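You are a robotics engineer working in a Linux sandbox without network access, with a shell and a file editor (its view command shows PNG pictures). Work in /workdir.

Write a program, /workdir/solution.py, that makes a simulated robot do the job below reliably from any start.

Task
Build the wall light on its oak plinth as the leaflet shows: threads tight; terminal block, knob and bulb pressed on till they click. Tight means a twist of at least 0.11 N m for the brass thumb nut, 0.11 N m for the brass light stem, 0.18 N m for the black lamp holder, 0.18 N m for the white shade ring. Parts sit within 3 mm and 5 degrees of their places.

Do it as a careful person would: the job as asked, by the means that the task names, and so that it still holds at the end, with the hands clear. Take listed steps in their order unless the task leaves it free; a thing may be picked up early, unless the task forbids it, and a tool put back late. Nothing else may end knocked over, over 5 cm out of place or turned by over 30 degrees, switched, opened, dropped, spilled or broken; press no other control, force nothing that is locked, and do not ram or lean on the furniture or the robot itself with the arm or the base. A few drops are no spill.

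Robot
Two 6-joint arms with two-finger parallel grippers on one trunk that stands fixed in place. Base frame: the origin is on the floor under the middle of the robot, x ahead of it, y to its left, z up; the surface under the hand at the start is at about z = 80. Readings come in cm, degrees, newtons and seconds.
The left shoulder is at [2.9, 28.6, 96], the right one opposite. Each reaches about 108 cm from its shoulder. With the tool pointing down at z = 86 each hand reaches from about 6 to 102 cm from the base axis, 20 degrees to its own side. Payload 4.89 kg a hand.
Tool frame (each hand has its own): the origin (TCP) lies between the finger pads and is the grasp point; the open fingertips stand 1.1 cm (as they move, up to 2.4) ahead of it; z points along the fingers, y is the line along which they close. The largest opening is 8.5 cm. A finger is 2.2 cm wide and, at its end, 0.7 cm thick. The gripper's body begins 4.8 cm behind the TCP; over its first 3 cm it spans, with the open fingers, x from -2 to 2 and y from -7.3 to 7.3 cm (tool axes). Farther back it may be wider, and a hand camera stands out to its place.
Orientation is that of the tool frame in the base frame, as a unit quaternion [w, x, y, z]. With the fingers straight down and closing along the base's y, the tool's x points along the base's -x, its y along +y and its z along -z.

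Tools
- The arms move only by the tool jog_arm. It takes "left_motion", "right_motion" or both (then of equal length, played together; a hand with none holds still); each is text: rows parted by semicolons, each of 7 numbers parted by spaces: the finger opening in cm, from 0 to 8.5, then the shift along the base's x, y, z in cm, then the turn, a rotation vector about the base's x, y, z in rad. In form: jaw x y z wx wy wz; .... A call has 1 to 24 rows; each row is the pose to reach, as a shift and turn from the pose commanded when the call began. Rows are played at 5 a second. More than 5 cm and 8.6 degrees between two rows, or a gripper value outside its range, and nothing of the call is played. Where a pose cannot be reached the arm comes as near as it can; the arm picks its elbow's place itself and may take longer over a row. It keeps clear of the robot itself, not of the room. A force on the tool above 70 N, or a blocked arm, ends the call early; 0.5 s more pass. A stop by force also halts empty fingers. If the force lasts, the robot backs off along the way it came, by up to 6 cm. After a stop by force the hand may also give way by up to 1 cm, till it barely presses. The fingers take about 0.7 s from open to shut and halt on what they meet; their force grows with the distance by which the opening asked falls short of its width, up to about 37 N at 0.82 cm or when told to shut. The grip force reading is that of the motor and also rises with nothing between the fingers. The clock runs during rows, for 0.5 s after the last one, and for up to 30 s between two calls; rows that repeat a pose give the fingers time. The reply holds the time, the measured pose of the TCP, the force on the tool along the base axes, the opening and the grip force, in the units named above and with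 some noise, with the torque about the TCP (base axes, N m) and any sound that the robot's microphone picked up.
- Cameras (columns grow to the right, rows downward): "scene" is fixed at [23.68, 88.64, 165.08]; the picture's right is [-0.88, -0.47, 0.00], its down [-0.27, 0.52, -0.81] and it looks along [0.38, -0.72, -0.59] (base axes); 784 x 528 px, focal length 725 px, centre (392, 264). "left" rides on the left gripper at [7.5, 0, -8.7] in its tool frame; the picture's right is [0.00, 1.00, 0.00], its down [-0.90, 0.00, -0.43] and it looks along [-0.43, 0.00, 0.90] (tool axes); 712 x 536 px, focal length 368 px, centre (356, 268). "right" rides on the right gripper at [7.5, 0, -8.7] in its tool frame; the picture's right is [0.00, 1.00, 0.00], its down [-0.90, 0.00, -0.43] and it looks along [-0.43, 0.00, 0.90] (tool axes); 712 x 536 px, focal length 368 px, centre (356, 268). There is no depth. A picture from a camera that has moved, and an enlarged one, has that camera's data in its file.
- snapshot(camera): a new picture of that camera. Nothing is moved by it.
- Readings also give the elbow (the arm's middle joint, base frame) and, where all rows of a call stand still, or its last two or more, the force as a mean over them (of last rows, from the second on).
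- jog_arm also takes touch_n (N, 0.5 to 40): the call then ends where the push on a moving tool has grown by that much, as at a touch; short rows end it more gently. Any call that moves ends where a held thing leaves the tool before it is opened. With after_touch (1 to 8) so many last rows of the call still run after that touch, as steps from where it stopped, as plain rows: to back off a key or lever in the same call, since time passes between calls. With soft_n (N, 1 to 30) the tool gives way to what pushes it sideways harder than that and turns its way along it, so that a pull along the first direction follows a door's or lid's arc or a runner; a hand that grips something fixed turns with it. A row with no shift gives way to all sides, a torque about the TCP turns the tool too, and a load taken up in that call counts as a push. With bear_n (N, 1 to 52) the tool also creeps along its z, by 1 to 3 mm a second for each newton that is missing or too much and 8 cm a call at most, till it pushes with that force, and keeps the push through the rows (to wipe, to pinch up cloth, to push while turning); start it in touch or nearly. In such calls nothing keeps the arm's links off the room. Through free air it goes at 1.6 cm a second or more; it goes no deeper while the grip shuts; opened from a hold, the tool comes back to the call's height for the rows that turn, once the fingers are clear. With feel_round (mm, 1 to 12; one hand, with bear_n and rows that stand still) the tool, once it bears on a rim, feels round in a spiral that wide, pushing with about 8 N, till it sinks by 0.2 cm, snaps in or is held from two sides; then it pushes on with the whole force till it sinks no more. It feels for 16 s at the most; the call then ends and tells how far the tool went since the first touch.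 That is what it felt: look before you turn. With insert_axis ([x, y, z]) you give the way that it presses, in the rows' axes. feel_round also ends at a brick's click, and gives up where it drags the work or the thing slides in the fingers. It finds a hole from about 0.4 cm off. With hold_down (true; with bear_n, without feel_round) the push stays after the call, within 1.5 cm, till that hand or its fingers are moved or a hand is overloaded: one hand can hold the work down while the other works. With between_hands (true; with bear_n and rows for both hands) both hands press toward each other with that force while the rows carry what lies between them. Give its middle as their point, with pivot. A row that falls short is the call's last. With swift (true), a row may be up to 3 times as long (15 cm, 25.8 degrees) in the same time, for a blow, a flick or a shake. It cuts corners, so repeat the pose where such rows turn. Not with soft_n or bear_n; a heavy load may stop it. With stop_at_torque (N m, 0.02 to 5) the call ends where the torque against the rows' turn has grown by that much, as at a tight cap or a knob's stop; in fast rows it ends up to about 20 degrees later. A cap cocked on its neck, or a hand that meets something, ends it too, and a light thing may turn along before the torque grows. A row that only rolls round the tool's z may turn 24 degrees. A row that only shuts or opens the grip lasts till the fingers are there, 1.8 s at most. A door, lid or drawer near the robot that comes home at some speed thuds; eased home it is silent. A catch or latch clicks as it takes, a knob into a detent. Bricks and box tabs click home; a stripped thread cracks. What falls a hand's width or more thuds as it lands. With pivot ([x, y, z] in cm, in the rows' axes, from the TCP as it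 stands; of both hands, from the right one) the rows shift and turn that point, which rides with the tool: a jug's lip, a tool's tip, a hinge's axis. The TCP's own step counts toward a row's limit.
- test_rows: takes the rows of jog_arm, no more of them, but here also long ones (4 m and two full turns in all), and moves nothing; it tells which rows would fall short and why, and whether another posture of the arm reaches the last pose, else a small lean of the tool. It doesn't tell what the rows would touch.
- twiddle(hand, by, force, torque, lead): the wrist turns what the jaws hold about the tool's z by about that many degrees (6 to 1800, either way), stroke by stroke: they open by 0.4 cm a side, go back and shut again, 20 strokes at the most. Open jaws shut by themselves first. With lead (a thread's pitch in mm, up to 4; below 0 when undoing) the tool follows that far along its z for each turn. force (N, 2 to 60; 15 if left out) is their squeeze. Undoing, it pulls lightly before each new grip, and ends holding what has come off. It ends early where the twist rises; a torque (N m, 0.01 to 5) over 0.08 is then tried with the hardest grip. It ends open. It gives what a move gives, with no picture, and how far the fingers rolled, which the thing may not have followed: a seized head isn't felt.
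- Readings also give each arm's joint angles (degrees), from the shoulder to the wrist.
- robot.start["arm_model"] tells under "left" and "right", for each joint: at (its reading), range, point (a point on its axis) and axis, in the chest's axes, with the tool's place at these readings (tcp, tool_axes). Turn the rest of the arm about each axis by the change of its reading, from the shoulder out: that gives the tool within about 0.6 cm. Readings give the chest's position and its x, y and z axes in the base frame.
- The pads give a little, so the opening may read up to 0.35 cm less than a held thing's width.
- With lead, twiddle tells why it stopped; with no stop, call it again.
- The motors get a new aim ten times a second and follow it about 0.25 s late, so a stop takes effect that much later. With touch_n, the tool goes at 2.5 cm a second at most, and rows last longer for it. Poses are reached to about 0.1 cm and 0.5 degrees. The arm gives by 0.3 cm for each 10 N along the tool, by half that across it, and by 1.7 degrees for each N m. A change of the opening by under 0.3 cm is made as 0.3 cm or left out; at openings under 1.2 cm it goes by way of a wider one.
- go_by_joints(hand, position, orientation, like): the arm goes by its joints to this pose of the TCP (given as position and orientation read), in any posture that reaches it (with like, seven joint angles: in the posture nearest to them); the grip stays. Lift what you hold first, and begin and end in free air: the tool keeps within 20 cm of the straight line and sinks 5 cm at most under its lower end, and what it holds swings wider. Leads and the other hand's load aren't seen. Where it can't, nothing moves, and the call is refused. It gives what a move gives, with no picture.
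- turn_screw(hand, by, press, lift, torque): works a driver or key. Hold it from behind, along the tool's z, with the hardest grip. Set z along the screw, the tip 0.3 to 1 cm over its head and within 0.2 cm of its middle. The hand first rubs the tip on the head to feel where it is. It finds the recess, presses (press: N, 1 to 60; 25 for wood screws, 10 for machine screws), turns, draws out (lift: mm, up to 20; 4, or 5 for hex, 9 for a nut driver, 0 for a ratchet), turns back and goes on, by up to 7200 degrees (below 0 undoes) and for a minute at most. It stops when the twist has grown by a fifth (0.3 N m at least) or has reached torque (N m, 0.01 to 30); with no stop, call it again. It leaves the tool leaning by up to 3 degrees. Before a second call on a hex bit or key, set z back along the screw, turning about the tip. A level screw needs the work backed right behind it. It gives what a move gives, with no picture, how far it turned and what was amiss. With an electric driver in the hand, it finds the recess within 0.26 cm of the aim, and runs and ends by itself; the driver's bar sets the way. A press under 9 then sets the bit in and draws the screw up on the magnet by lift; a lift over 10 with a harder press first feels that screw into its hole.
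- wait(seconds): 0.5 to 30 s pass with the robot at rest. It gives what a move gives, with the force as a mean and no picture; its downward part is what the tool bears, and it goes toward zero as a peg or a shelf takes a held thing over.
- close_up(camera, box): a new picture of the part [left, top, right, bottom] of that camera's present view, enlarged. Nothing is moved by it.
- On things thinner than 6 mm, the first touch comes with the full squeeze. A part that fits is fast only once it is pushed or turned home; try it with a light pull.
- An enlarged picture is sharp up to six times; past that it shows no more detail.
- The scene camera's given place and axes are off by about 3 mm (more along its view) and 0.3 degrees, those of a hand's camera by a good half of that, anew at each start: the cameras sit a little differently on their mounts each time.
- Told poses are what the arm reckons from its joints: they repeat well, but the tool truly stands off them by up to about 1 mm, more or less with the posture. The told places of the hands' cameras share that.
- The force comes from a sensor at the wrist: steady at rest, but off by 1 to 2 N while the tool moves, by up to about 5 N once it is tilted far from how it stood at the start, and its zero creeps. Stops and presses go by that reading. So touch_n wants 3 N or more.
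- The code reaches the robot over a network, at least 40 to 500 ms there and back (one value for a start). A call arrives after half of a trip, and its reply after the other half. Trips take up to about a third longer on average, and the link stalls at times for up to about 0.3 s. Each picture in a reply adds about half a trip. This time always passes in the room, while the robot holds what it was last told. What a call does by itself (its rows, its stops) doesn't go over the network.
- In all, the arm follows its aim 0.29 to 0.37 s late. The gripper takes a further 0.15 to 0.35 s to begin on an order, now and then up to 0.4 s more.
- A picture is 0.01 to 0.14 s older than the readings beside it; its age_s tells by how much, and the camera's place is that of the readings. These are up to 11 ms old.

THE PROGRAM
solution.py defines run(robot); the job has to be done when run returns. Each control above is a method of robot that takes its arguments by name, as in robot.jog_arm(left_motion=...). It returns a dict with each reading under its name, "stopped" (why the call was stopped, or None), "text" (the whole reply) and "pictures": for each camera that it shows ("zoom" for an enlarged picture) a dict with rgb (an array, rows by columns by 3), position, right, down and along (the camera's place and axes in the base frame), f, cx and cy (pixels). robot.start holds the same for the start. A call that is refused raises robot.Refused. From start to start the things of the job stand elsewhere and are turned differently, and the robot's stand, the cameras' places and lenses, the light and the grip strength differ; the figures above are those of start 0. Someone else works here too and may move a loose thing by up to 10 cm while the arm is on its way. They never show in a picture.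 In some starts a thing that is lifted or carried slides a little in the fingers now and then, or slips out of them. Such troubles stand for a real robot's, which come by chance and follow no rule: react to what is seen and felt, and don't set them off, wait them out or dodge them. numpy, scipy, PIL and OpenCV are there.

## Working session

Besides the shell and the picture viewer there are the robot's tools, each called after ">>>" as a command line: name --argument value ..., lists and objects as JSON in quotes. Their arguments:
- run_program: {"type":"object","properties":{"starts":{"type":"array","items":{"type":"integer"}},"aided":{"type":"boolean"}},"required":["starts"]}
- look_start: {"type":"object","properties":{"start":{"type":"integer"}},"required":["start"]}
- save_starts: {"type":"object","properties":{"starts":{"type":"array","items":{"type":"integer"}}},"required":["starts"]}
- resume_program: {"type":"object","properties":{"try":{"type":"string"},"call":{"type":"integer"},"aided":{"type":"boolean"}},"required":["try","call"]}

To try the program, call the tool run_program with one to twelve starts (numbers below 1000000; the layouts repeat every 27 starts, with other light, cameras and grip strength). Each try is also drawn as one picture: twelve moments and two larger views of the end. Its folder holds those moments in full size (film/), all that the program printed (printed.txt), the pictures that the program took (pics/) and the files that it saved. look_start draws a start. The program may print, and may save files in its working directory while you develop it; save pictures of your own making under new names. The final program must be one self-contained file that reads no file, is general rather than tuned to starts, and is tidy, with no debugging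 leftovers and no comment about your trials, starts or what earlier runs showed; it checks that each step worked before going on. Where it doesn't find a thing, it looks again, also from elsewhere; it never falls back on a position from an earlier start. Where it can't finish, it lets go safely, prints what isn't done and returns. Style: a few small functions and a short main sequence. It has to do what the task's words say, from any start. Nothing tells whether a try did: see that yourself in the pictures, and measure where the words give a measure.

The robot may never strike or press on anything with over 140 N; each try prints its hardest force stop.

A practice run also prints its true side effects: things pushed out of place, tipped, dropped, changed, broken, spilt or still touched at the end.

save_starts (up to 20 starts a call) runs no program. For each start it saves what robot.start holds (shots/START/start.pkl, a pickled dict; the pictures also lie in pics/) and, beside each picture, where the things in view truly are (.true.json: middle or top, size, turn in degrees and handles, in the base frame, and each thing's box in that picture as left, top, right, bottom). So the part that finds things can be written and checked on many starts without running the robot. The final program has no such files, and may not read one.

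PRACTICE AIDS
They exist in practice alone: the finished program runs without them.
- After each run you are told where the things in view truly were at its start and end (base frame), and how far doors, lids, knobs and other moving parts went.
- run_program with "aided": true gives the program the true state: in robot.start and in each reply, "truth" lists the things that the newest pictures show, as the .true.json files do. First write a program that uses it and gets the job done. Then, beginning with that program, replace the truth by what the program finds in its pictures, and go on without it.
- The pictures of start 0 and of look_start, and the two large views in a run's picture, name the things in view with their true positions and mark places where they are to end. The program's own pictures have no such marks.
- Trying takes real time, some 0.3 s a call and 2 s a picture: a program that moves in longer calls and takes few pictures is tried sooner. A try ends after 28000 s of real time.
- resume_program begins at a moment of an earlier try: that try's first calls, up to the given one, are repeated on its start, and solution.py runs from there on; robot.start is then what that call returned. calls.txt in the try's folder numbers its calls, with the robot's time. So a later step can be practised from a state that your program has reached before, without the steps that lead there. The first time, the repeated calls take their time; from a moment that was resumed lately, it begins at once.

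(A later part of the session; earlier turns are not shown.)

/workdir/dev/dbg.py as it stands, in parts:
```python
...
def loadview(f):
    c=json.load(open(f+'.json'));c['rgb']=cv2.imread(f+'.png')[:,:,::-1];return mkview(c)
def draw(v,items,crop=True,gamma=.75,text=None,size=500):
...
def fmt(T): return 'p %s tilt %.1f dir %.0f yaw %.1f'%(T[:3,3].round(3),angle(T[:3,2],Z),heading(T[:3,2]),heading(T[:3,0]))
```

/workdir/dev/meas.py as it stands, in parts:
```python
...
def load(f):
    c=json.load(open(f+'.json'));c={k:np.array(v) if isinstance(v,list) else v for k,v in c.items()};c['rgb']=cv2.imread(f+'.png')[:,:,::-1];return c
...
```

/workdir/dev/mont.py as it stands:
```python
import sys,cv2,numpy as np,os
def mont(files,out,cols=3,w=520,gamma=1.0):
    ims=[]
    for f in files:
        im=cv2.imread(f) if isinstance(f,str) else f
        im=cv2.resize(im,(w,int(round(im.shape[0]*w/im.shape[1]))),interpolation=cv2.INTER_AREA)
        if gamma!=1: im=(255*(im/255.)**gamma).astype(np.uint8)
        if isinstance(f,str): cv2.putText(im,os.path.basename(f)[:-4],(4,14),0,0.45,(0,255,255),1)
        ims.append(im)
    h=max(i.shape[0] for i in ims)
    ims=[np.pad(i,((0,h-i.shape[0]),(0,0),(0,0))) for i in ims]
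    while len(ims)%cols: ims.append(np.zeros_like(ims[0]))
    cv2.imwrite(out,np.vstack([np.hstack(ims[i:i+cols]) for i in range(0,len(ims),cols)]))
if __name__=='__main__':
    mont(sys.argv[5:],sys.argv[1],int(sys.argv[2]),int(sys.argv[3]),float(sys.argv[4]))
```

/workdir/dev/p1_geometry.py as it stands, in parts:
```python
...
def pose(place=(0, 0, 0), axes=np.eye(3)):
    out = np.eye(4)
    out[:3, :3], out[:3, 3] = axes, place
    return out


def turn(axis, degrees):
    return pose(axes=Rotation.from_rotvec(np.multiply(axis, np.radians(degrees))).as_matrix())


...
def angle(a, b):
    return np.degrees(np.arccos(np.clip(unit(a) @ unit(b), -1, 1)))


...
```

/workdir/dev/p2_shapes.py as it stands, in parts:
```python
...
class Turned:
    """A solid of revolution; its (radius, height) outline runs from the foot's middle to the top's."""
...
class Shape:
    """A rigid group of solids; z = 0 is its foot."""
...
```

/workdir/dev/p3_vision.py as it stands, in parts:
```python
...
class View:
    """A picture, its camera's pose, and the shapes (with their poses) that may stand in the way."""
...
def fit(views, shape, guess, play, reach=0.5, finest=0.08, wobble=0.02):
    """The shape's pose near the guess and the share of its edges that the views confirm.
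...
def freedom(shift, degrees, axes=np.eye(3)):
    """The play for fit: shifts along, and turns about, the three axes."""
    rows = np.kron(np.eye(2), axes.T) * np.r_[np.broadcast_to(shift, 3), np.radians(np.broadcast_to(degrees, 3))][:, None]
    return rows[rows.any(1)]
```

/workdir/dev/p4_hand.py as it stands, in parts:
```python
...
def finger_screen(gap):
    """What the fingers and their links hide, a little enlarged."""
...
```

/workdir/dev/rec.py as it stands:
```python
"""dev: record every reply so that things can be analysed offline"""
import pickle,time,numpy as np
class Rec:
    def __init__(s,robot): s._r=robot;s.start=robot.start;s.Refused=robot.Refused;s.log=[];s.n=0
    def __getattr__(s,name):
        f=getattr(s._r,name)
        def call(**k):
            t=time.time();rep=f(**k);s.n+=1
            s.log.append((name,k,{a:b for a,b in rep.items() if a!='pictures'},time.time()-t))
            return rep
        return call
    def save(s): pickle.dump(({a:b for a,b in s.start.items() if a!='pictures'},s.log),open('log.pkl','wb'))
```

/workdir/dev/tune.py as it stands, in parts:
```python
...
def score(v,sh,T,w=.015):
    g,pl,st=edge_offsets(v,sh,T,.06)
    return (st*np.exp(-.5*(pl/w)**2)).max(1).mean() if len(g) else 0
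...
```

View /tmp/b.png

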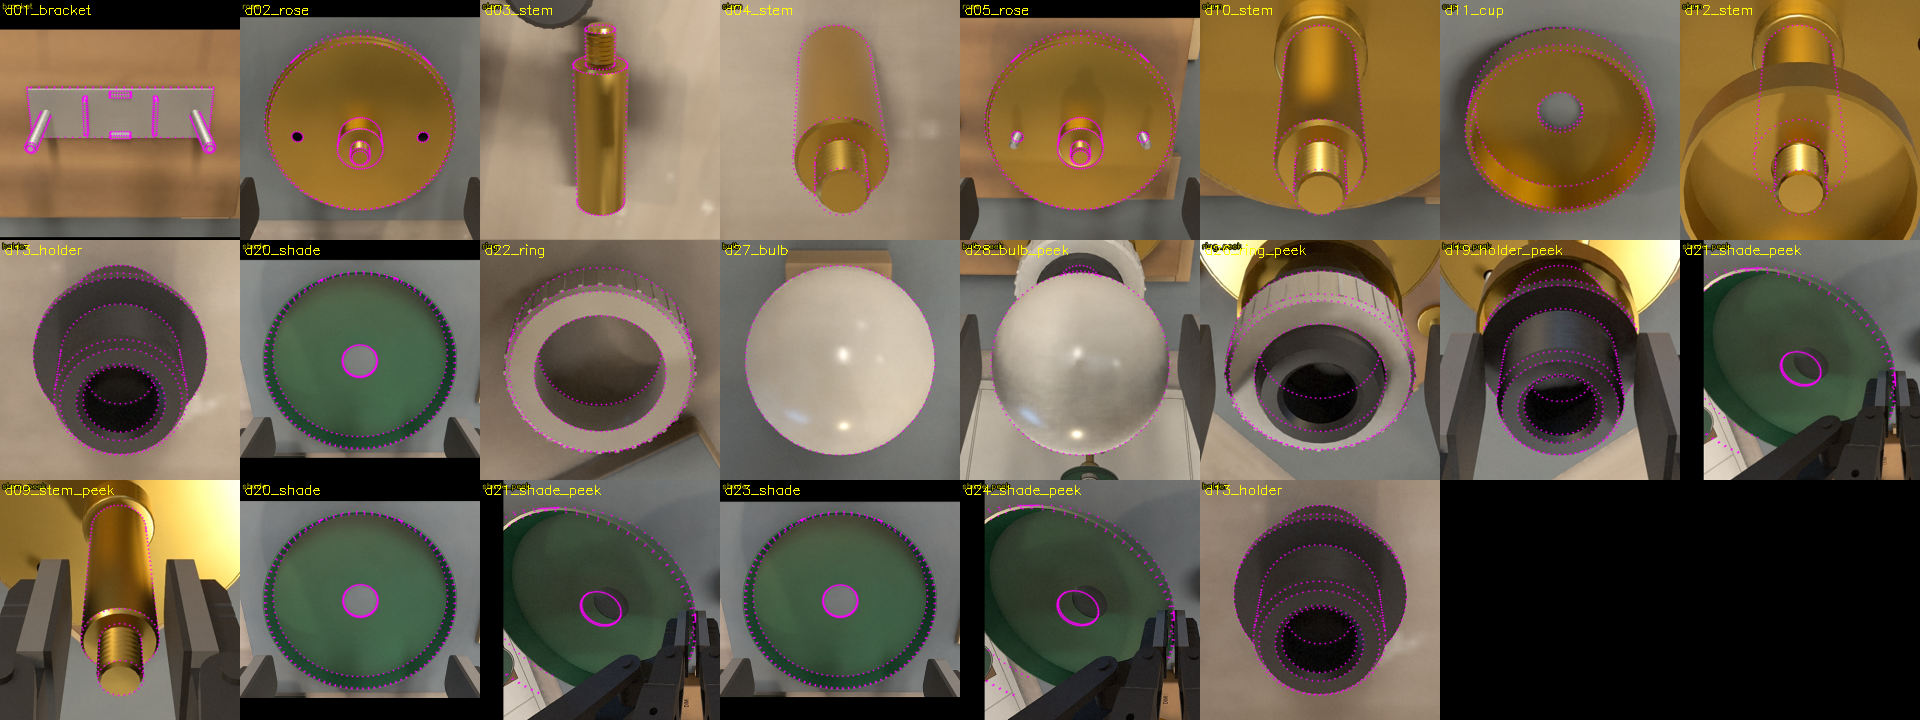

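```bash
cd /workdir
cat dev/tune.py; python3 - <<'E'
import json,glob
d=json.load(open(glob.glob('/workdir/shots/1/pics/*scene.true.json')[0]))
print(json.dumps(d)[:2500])
E
cd runs/012_start1; python3 - <<'E'
import sys;sys.path.insert(0,'/workdir/dev')
from ex import *
import glob
ims=[]
for f in sorted(glob.glob('/workdir/runs/012_*/d*shade_peek.pkl')):
    rgb,cam,fo,c,Ts,tl=pickle.load(open(f,'rb'));v=View(rgb,cam,fo,c,[(finger_screen(.5),tl)])
    T,sc=fit([v],SHAPES['shade'],Ts[0],freedom(.5,(8,8,0)),1.2,.1);print(fmt(T),sc,fmt(inv(tl)@T))
    ims.append(draw(v,[(SHAPES['shade'],T)],size=620))
from mont import mont
mont(ims+['../006_start1/shade_side.png',glob.glob('../012_start1/film/*')[0]][:1],'/tmp/b.png',2,760)
E
```

```text
from dbg import *
def score(v,sh,T,w=.015):
    g,pl,st=edge_offsets(v,sh,T,.06)
    return (st*np.exp(-.5*(pl/w)**2)).max(1).mean() if len(g) else 0
def tune(build,P,samples,play,sweeps=(.06,.03,.015),span=3):
    P=dict(P);Ts=[T for _,T in samples]
    for st in sweeps:
        sh=build(**P)
        Ts=[fit([v],sh,T,play,.2,.06)[0] for (v,_),T in zip(samples,Ts)]
        for k in P:
            c=P[k]+st*np.arange(-span,span+1)
            s=[np.mean([score(v,sh,T,max(st/2,.012)) for (v,_),T in zip(samples,Ts)]) for sh in [build(**{**P,k:x}) for x in c]]
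            P[k]=c[np.argmax(s-1e-4*abs(np.arange(-span,span+1)))]
        print({k:round(float(x),3) for k,x in P.items()},'%.2f'%max(s),flush=True)
    return P,build(**P),Ts
{"time_s": 0.0, "things": [{"name": "brass cover rose", "centre": [86.5, 13.5, 83.4], "size": [11.0, 11.0, 5.0], "yaw": -90.0, "tilt": 0, "foot_top_z": [80.9, 85.9], "box": [211, 308, 281, 361]}, {"name": "brass gallery cup", "centre": [76.3, 15.0, 81.5], "size": [4.4, 4.4, 1.3], "yaw": 18.0, "tilt": 0, "foot_top_z": [80.9, 82.2], "box": [286, 343, 314, 366]}, {"name": "green enamel shade", "centre": [84.8, -25.7, 82.4], "size": [14.4, 14.0, 3.0], "yaw": 77.0, "tilt": 0, "foot_top_z": [80.9, 83.9], "box": [309, 200, 379, 240]}, {"name": "lever terminal block", "centre": [69.9, 16.9, 81.6], "size": [3.0, 1.8, 1.4], "yaw": 66.0, "tilt": 0, "foot_top_z": [80.9, 82.3], "box": [322, 361, 343, 381]}, {"name": "brass thumb nut", "centre": [83.5, 24.3, 81.7], "size": [1.6, 1.6, 1.7], "yaw": 66.0, "tilt": 0, "foot_top_z": [80.9, 82.6], "box": [225, 375, 237, 389]}, {"name": "brass thumb nut", "centre": [62.8, 27.0, 80.8], "size": [1.6, 1.6, 1.7], "yaw": 47.0, "tilt": 0, "foot_top_z": [80.0, 81.7], "box": [346, 423, 358, 438]}, {"name": "black dimmer knob", "centre": [64.8, -4.4, 80.8], "size": [2.8, 2.8, 1.7], "yaw": 84.0, "tilt": 0, "foot_top_z": [80.0, 81.7], "box": [397, 296, 414, 313]}, {"name": "brass light stem", "centre": [62.1, -0.1, 80.9], "size": [1.8, 1.8, 6.7], "yaw": 14.0, "tilt": 90, "foot_top_z": [79.6, 82.2], "box": [407, 307, 419, 337]}, {"name": "black lamp holder", "centre": [59.9, -11.2, 82.2], "size": [4.0, 3.9, 4.5], "yaw": -144.0, "tilt": 0, "foot_top_z": [80.0, 84.5], "box": [431, 268, 454, 297]}, {"name": "white shade ring", "centre": [68.2, -38.6, 80.6], "size": [4.2, 4.2, 1.2], "yaw":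 -19.0, "tilt": 0, "foot_top_z": [80.0, 81.2], "box": [444, 209, 448, 220]}, {"name": "opal globe bulb", "centre": [71.5, -25.2, 84.1], "size": [4.5, 4.5, 6.4], "yaw": -90.0, "tilt": 0, "foot_top_z": [80.9, 87.2], "box": [394, 212, 416, 238]}, {"name": "drill driver chuck", "centre": [88.7, 36.0, 100.7], "moves": "turns", "axis": [1.0, 0.0, 0.0], "pivot": [93.0, 36.0, 100.7], "now": -0.0, "shut_open": [0.0, 360.0], "box": [107, 300, 178, 334]}]}
p [ 84.204 -25.623  84.838] tilt 7.8 dir -4 yaw 0.3 0.3894147501918088 p [-5.00e-03 -6.47e+00  5.12e+00] tilt 172.9 dir -88 yaw -90.2
p [ 84.191 -25.825  84.871] tilt 7.8 dir 1 yaw 0.3 0.44678485470088547 p [ 0.022 -6.454  5.055] tilt 172.7 dir -90 yaw -90.5
p [ 84.206 -25.786  84.994] tilt 7.7 dir 1 yaw 0.4 0.43465329730360835 p [ 0.043 -6.46   5.121] tilt 172.8 dir -90 yaw -90.6
```

View /tmp/b.png

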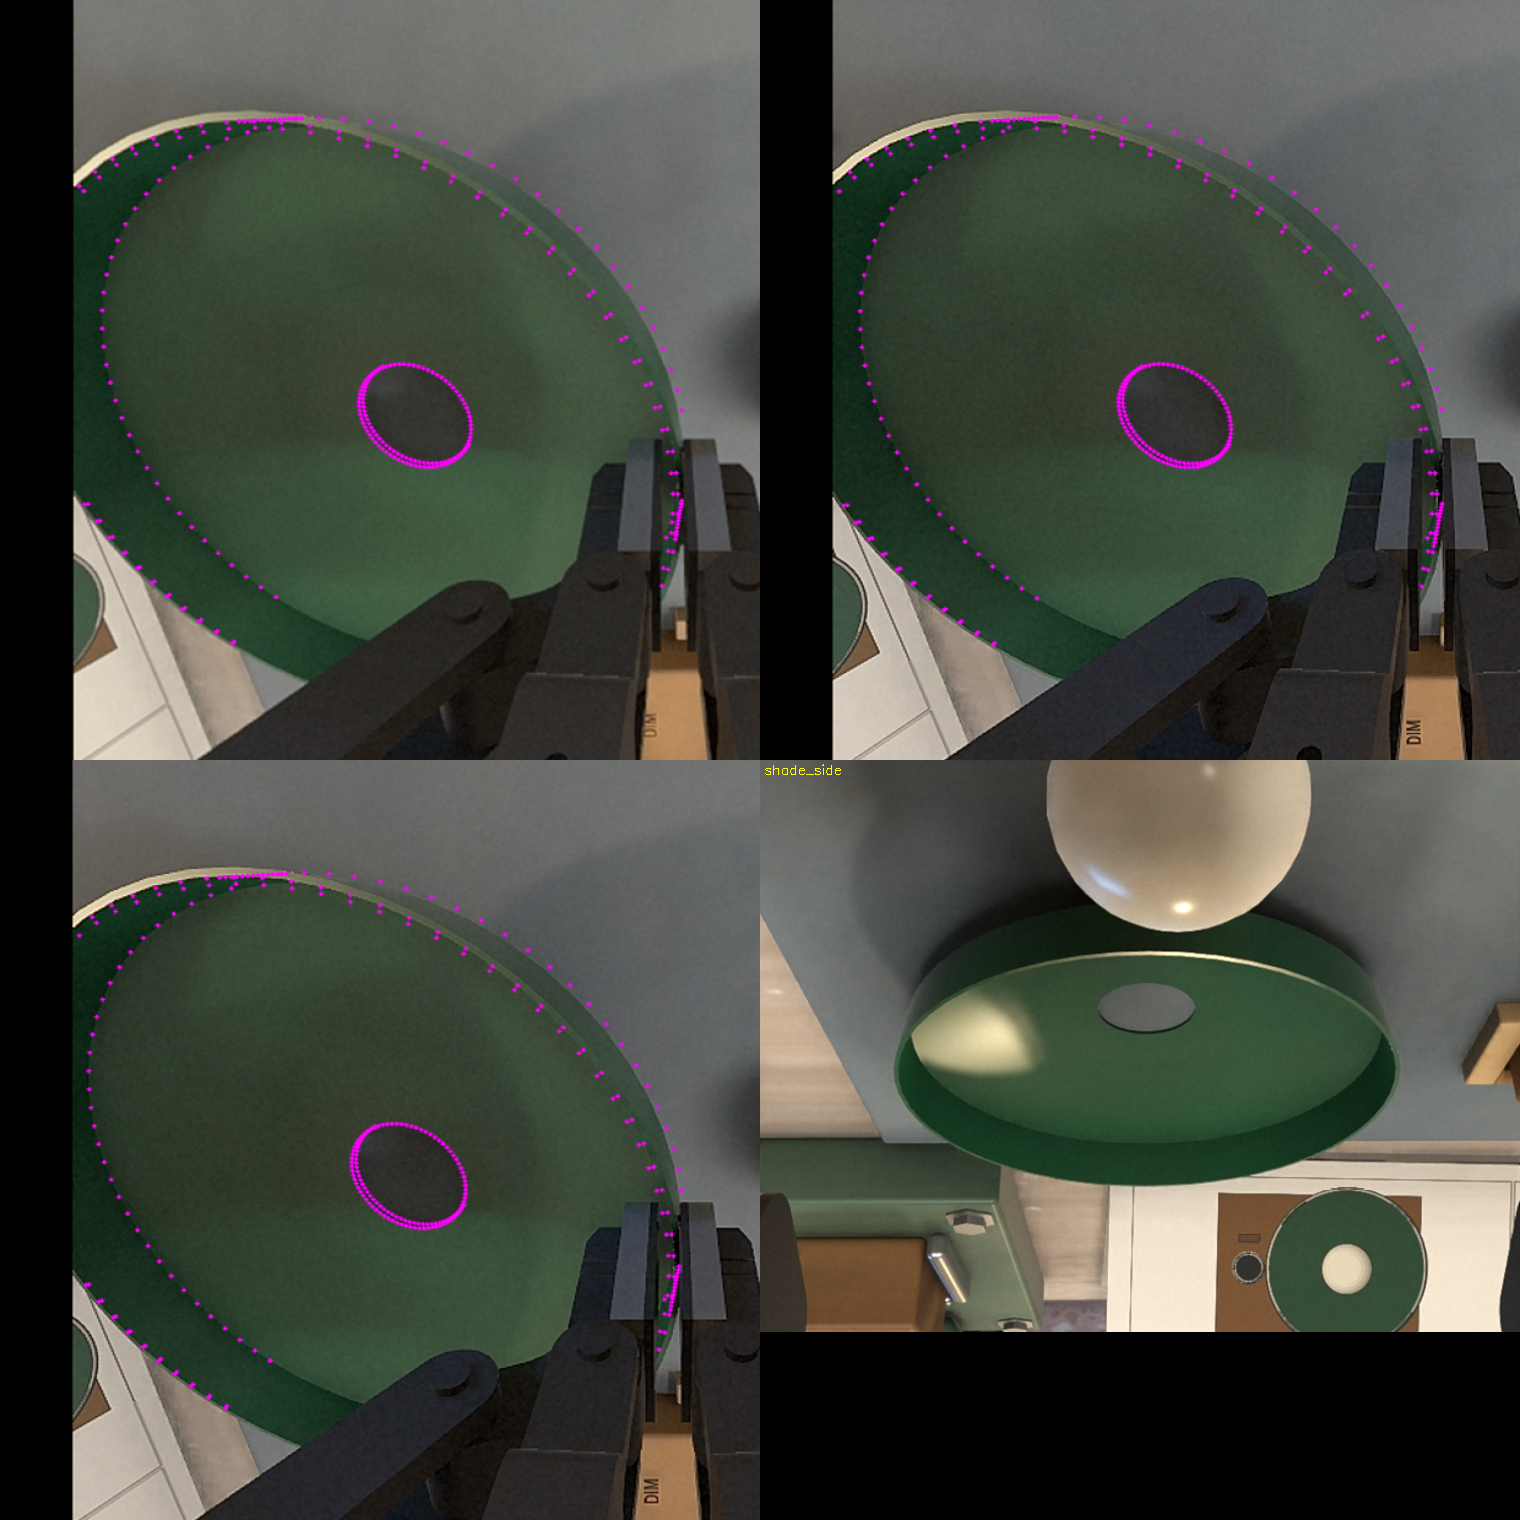

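```bash
cd /workdir/dev; cat > tune2.py <<'E'
from ex import *
from tune import score
from dbg import loadview
import glob,sys
from mont import mont
def sets(name):
    out=[]
    for f in sorted(glob.glob('/workdir/runs/0*/s[0-9]*_%s.pkl'%name)):
        *vs,T=pickle.load(open(f,'rb'))
        out.append(([View(r,c,fo,ce,[(finger_screen(g),tl)]) for r,c,fo,ce,tl,g in vs],T,f))
    return out
def snap(T,levels):
    T=T.copy();T[2,3]=min(levels,key=lambda z:abs(z-T[2,3]));return T
def tune(build,P,samples,sweeps=(.08,.04,.04,.02,.02),span=2):
    P=dict(P);Ts=[s[1] for s in samples]
    for st in sweeps:
        sh=build(**P)
        Ts=[fit(s[0],sh,T,s[2],.25,.08,.001)[0] for s,T in zip(samples,Ts)]
        for k in P:
            c=P[k]+st*np.arange(-span,span+1)
            sc=[np.mean([score(v,sh,T,max(st/2,.015)) for s,T in zip(samples,Ts) for v in s[0]]) for sh in [build(**{**P,k:x}) for x in c]]
            P[k]=c[np.argmax(sc-3e-4*abs(np.arange(-span,span+1)))]
        print({k:round(float(x),3) for k,x in P.items()},'%.2f'%max(sc),flush=True)
    sh=build(**P)
    for s,T in zip(samples,Ts):
        if len(s[0])>1: F,sc=fit(s[0],sh,T,freedom(.4,(0,0,3)),.5,.1);print('  free z',(F[:3,3]-T[:3,3]).round(3),'%.2f'%sc)
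    return P,sh,Ts
def side(name,sh,T):
    v=loadview('/workdir/runs/006_start1/%s_side'%name);T,sc=fit([v],sh,T,freedom((.4,.4,.2),(0,0,4)),.8,.1);return [v],T,freedom((.2,.2,.1),(0,0,2))
FLAT=freedom((.2,.2,.03),(0,0,2))
def go(name,build,P,levels,keep=lambda T:angle(T[:3,2],Z)<5,sideT=None,most=4,extra=[]):
    S=[(vs,snap(T,levels),FLAT) for vs,T,f in sets(name) if keep(T)];S=S[::max(1,len(S)//most)][:most]+extra
    if sideT is not None: S.append(side(name,build(**P),sideT))
    print(name,len(S));P,sh,Ts=tune(build,P,S)
    return [draw(S[i][0][-1],[(sh,Ts[i])],size=620) for i in(0,-1)]
E
cat > t1.py <<'E'
from tune2 import *
ims=[]
which=sys.argv[1]
if which=='a':
    ims+=go('rose',lambda r0,r1,h1,r2,h2,rb,hb,rn,hn,rh:Shape(Turned([(0,0),(r0,0),(r1,h1),(r2,h2),(rb,h2),(rb,hb),(rn,hb),(rn,hn),(rn-.1,5),(0,5)]),*[Turned([(0,0),(rh,0),(0,.01)],(x,0,h2)) for x in(-3.6,3.6)]),
       dict(r0=5.5,r1=5.45,h1=2.3,r2=5.2,h2=2.6,rb=1.2,hb=4.1,rn=.5,hn=4.88,rh=.32),[80.9,83.1],lambda T:T[2,3]<82,pose([86.5,13.5,80.9])@turn(Z,90),3)
    ims+=go('stem',lambda r,h,rn,hn,c:Shape(Turned([(0,1.1),(.53,1.1),(.53,.1),(.63,0),(r,0),(r,h),(rn,h),(rn,hn-c),(rn-c,hn),(0,hn)])),dict(r=.9,h=5.5,rn=.48,hn=6.7,c=.03),[80],lambda T:angle(T[:3,2],Z)<5 and T[2,3]<82,
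       extra=[(vs,snap(T,[80.9]),freedom((.2,.2,.03),(0,0,2))) for vs,T,f in sets('stem') if angle(T[:3,2],Z)>80][:3])
    ims+=go('shaft',lambda r,h,rs,hs,rt,ht:Shape(Turned([(0,0),(r,0),(r,h),(rs,h),(rs,hs),(rt,ht),(0,ht)])),dict(r=.88,h=.28,rs=.3,hs=1.4,rt=.2,ht=1.5),[83.1],sideT=pose([81,-11.25,83.1]))
    ims+=go('knob',lambda r,h,rt,ht:Shape(Turned([(0,0),(r,0),(r,h),(rt,ht),(0,ht)])),dict(r=1.4,h=1.5,rt=1.2,ht=1.7),[80],sideT=pose([64.8,-4.4,80]))
    ims+=go('nut',lambda r,h,rt,ht:Shape(Turned([(0,0),(r,0),(r,h),(rt,ht),(0,ht)])),dict(r=.8,h=1.4,rt=.5,ht=1.7),[80],lambda T:T[2,3]<82,sideT=pose([62.8,27,80]))
else:
    ims+=go('shade',lambda r0,r1,h1,r2,r3,r4,h4,h0,h2:Shape(Turned([(r0,0),(r1,h1),(r2,h2),(r3,h2),(r4,h4),(r0,h0)])),dict(r0=1.47,r1=6.9,h1=1.3,r2=7.05,r3=6.9,r4=6.8,h4=1.45,h0=.18,h2=3),[80.9],sideT=pose([84.8,-25.7,80.9]),most=2,
       extra=[([View(*d[:4],[(finger_screen(.5),d[5])])],d[5]@pose([0,-6.46,5.1])@turn(X,-172.8+360)@turn(Z,0),freedom(.3,(2,2,0))) for d in[pickle.load(open(f,'rb')) for f in sorted(glob.glob('/workdir/runs/012_*/d*shade_peek.pkl'))[:0]]])
    ims+=go('cup',lambda r0,r1,h1,r2,r3,r4,h4,h0,h2:Shape(Turned([(r0,0),(r1,h1),(r2,h2),(r3,h2),(r4,h4),(r0,h0)])),dict(r0=.55,r1=2.2,h1=.2,r2=2.2,r3=2.07,r4=2.07,h4=.32,h0=.2,h2=1.3),[80.9],sideT=pose([76.3,15,80.9]))
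    ims+=go('ring',lambda r0,r1,h1,r2,h2:Shape(Turned([(r0,0),(r1,0),(r1,h1),(r2,h2),(r0,h2)])),dict(r0=1.45,r1=2.1,h1=1.1,r2=2,h2=1.2),[80],sideT=pose([68.2,-38.6,80]))
    ims+=go('holder',lambda r0,h0,rf,hf,rb,hb,rt,ht,ri,rk,hk:Shape(Turned([(0,1.1),(.53,1.1),(.53,0),(r0,0),(r0,h0),(rf,h0),(rf,hf),(rb,hf),(rb,hb),(rt,ht),(ri,ht),(rk,ht-.13),(rk,hk),(0,hk)])),
       dict(r0=1.4,h0=2.2,rf=2,hf=2.5,rb=1.38,hb=4.35,rt=1.25,ht=4.5,ri=.91,rk=.78,hk=3.2),[80],sideT=pose([59.9,-11.2,80]))
    ims+=go('block',lambda a,b,h,la,lb,lh,p:Shape(Box((a,b,h),(0,0,0)),*[Box((la,lb,lh),(x,0,h)) for x in(-p,0,p)]),dict(a=3,b=1.8,h=1.2,la=.7,lb=1.4,lh=.2,p=.9),[80.9,83.25],sideT=pose([69.9,16.9,80.9])@turn(Z,66))
mont(ims,'/tmp/t%s.png'%which,4,480)
E
export OMP_NUM_THREADS=1; (time python3 t1.py a > /tmp/ta.txt 2>&1) & python3 t1.py b > /tmp/tb.txt 2>&1; wait; cat /tmp/ta.txt /tmp/tb.txt
```

```text
rose 4
{'r0': 5.5, 'r1': 5.45, 'h1': 2.3, 'r2': 5.2, 'h2': 2.6, 'rb': 1.2, 'hb': 3.94, 'rn': 0.5, 'hn': 4.72, 'rh': 0.32} 0.71
{'r0': 5.5, 'r1': 5.45, 'h1': 2.3, 'r2': 5.2, 'h2': 2.6, 'rb': 1.2, 'hb': 3.94, 'rn': 0.5, 'hn': 4.72, 'rh': 0.32} 0.55
{'r0': 5.5, 'r1': 5.45, 'h1': 2.3, 'r2': 5.2, 'h2': 2.6, 'rb': 1.2, 'hb': 3.94, 'rn': 0.5, 'hn': 4.72, 'rh': 0.32} 0.55
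{'r0': 5.5, 'r1': 5.47, 'h1': 2.26, 'r2': 5.2, 'h2': 2.6, 'rb': 1.2, 'hb': 3.92, 'rn': 0.48, 'hn': 4.72, 'rh': 0.32} 0.51
{'r0': 5.5, 'r1': 5.47, 'h1': 2.26, 'r2': 5.2, 'h2': 2.58, 'rb': 1.2, 'hb': 3.92, 'rn': 0.48, 'hn': 4.72, 'rh': 0.32} 0.51
  free z [-0.01  -0.004  0.009] 0.58
  free z [0.    0.001 0.011] 0.57
  free z [-0.001 -0.001 -0.005] 0.57
stem 7
{'r': 0.9, 'h': 5.42, 'rn': 0.4, 'hn': 6.7, 'c': 0.03} 0.70
{'r': 0.9, 'h': 5.42, 'rn': 0.4, 'hn': 6.7, 'c': -0.01} 0.62
{'r': 0.9, 'h': 5.42, 'rn': 0.4, 'hn': 6.7, 'c': -0.01} 0.64
{'r': 0.9, 'h': 5.42, 'rn': 0.4, 'hn': 6.7, 'c': -0.01} 0.58
{'r': 0.9, 'h': 5.42, 'rn': 0.4, 'hn': 6.7, 'c': -0.01} 0.58
  free z [ 0.02  -0.006 -0.039] 0.66
  free z [ 0.046 -0.014 -0.098] 0.65
  free z [ 0.008 -0.003 -0.016] 0.68
  free z [ 0.009 -0.002 -0.016] 0.70
  free z [0.001 0.001 0.   ] 0.60
  free z [ 0.002 -0.003  0.004] 0.61
  free z [ 0.001  0.006 -0.011] 0.61
shaft 2
{'r': 0.88, 'h': 0.28, 'rs': 0.3, 'hs': 1.4, 'rt': 0.2, 'ht': 1.5} 0.88
{'r': 0.88, 'h': 0.28, 'rs': 0.3, 'hs': 1.4, 'rt': 0.2, 'ht': 1.5} 0.83
{'r': 0.88, 'h': 0.28, 'rs': 0.3, 'hs': 1.4, 'rt': 0.2, 'ht': 1.5} 0.83
{'r': 0.88, 'h': 0.3, 'rs': 0.3, 'hs': 1.4, 'rt': 0.2, 'ht': 1.5} 0.80
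{'r': 0.88, 'h': 0.3, 'rs': 0.3, 'hs': 1.4, 'rt': 0.2, 'ht': 1.5} 0.80
  free z [-0.004 -0.013  0.027] 0.83
knob 2
{'r': 1.4, 'h': 1.5, 'rt': 1.2, 'ht': 1.7} 0.79
{'r': 1.4, 'h': 1.5, 'rt': 1.2, 'ht': 1.7} 0.75
{'r': 1.4, 'h': 1.5, 'rt': 1.2, 'ht': 1.7} 0.76
{'r': 1.4, 'h': 1.5, 'rt': 1.2, 'ht': 1.7} 0.73
{'r': 1.4, 'h': 1.5, 'rt': 1.2, 'ht': 1.7} 0.73
  free z [-0.002  0.003  0.007] 0.73
nut 4
{'r': 0.8, 'h': 1.4, 'rt': 0.5, 'ht': 1.7} 0.84
{'r': 0.8, 'h': 1.4, 'rt': 0.5, 'ht': 1.7} 0.79
{'r': 0.8, 'h': 1.4, 'rt': 0.5, 'ht': 1.7} 0.79
{'r': 0.8, 'h': 1.4, 'rt': 0.5, 'ht': 1.7} 0.76
{'r': 0.8, 'h': 1.4, 'rt': 0.5, 'ht': 1.7} 0.75
  free z [ 0.003 -0.001 -0.006] 0.82
  free z [-0.002  0.002  0.004] 0.82
  free z [-0.002 -0.001  0.004] 0.82
shade 3
{'r0': 1.47, 'r1': 7.06, 'h1': 1.3, 'r2': 7.05, 'r3': 7.06, 'r4': 6.88, 'h4': 1.45, 'h0': 0.1, 'h2': 3.0} 0.80
{'r0': 1.47, 'r1': 7.02, 'h1': 1.38, 'r2': 7.05, 'r3': 7.06, 'r4': 6.92, 'h4': 1.45, 'h0': 0.1, 'h2': 3.0} 0.75
{'r0': 1.47, 'r1': 7.02, 'h1': 1.42, 'r2': 7.05, 'r3': 7.06, 'r4': 6.92, 'h4': 1.45, 'h0': 0.06, 'h2': 3.0} 0.76
{'r0': 1.47, 'r1': 7.02, 'h1': 1.42, 'r2': 7.05, 'r3': 7.06, 'r4': 6.9, 'h4': 1.47, 'h0': 0.02, 'h2': 3.0} 0.73
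{'r0': 1.47, 'r1': 7.02, 'h1': 1.42, 'r2': 7.05, 'r3': 7.06, 'r4': 6.9, 'h4': 1.47, 'h0': 0.02, 'h2': 3.0} 0.73
  free z [-0.002  0.     0.003] 0.82
  free z [-0.002  0.002  0.005] 0.81
cup 4
{'r0': 0.55, 'r1': 2.2, 'h1': 0.2, 'r2': 2.2, 'r3': 2.07, 'r4': 2.07, 'h4': 0.32, 'h0': 0.2, 'h2': 1.3} 0.78
{'r0': 0.55, 'r1': 2.2, 'h1': 0.2, 'r2': 2.2, 'r3': 2.07, 'r4': 2.07, 'h4': 0.32, 'h0': 0.2, 'h2': 1.3} 0.69
{'r0': 0.55, 'r1': 2.2, 'h1': 0.2, 'r2': 2.2, 'r3': 2.07, 'r4': 2.07, 'h4': 0.32, 'h0': 0.2, 'h2': 1.3} 0.69
{'r0': 0.55, 'r1': 2.2, 'h1': 0.2, 'r2': 2.2, 'r3': 2.09, 'r4': 2.09, 'h4': 0.3, 'h0': 0.18, 'h2': 1.3} 0.66
{'r0': 0.55, 'r1': 2.2, 'h1': 0.2, 'r2': 2.2, 'r3': 2.09, 'r4': 2.09, 'h4': 0.3, 'h0': 0.18, 'h2': 1.3} 0.68
  free z [ 0.004  0.017 -0.03 ] 0.72
  free z [-0.002 -0.005  0.01 ] 0.71
  free z [-0.    -0.     0.001] 0.74
ring 4
{'r0': 1.45, 'r1': 2.1, 'h1': 1.1, 'r2': 2.0, 'h2': 1.2} 0.77
{'r0': 1.45, 'r1': 2.1, 'h1': 1.1, 'r2': 2.0, 'h2': 1.2} 0.67
{'r0': 1.45, 'r1': 2.1, 'h1': 1.1, 'r2': 2.0, 'h2': 1.2} 0.67
{'r0': 1.45, 'r1': 2.1, 'h1': 1.1, 'r2': 2.0, 'h2': 1.2} 0.61
{'r0': 1.45, 'r1': 2.1, 'h1': 1.1, 'r2': 2.0, 'h2': 1.2} 0.61
  free z [-0.005 -0.004  0.013] 0.65
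  free z [ 0.009  0.009 -0.025] 0.68
  free z [ 0.008  0.01  -0.019] 0.70
holder 4
{'r0': 1.4, 'h0': 2.2, 'rf': 2.0, 'hf': 2.5, 'rb': 1.38, 'hb': 4.19, 'rt': 1.25, 'ht': 4.5, 'ri': 0.91, 'rk': 0.78, 'hk': 3.36} 0.74
{'r0': 1.4, 'h0': 2.2, 'rf': 2.0, 'hf': 2.5, 'rb': 1.38, 'hb': 4.19, 'rt': 1.25, 'ht': 4.5, 'ri': 0.91, 'rk': 0.78, 'hk': 3.32} 0.66
{'r0': 1.4, 'h0': 2.2, 'rf': 2.0, 'hf': 2.5, 'rb': 1.38, 'hb': 4.19, 'rt': 1.25, 'ht': 4.5, 'ri': 0.91, 'rk': 0.78, 'hk': 3.32} 0.66
{'r0': 1.4, 'h0': 2.2, 'rf': 2.0, 'hf': 2.5, 'rb': 1.4, 'hb': 4.19, 'rt': 1.25, 'ht': 4.5, 'ri': 0.91, 'rk': 0.8, 'hk': 3.3} 0.65
{'r0': 1.4, 'h0': 2.2, 'rf': 2.0, 'hf': 2.5, 'rb': 1.4, 'hb': 4.19, 'rt': 1.25, 'ht': 4.5, 'ri': 0.91, 'rk': 0.8, 'hk': 3.3} 0.66
  free z [-0.009  0.002  0.017] 0.67
  free z [-0.01   0.004  0.02 ] 0.68
  free z [ 0.004 -0.002 -0.008] 0.70
block 3
{'a': 2.92, 'b': 1.8, 'h': 1.2, 'la': 0.62, 'lb': 1.4, 'lh': 0.28, 'p': 0.9} 0.72
{'a': 2.96, 'b': 1.8, 'h': 1.2, 'la': 0.62, 'lb': 1.4, 'lh': 0.28, 'p': 0.9} 0.63
{'a': 2.96, 'b': 1.8, 'h': 1.2, 'la': 0.62, 'lb': 1.4, 'lh': 0.28, 'p': 0.9} 0.63
{'a': 2.98, 'b': 1.8, 'h': 1.2, 'la': 0.62, 'lb': 1.4, 'lh': 0.28, 'p': 0.9} 0.58
{'a': 2.98, 'b': 1.8, 'h': 1.2, 'la': 0.62, 'lb': 1.4, 'lh': 0.28, 'p': 0.9} 0.58
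  free z [ 0.006  0.005 -0.012] 0.69
  free z [ 0.006  0.027 -0.033] 0.59
real	0m17.567s
user	0m16.886s
sys	0m0.464s
```

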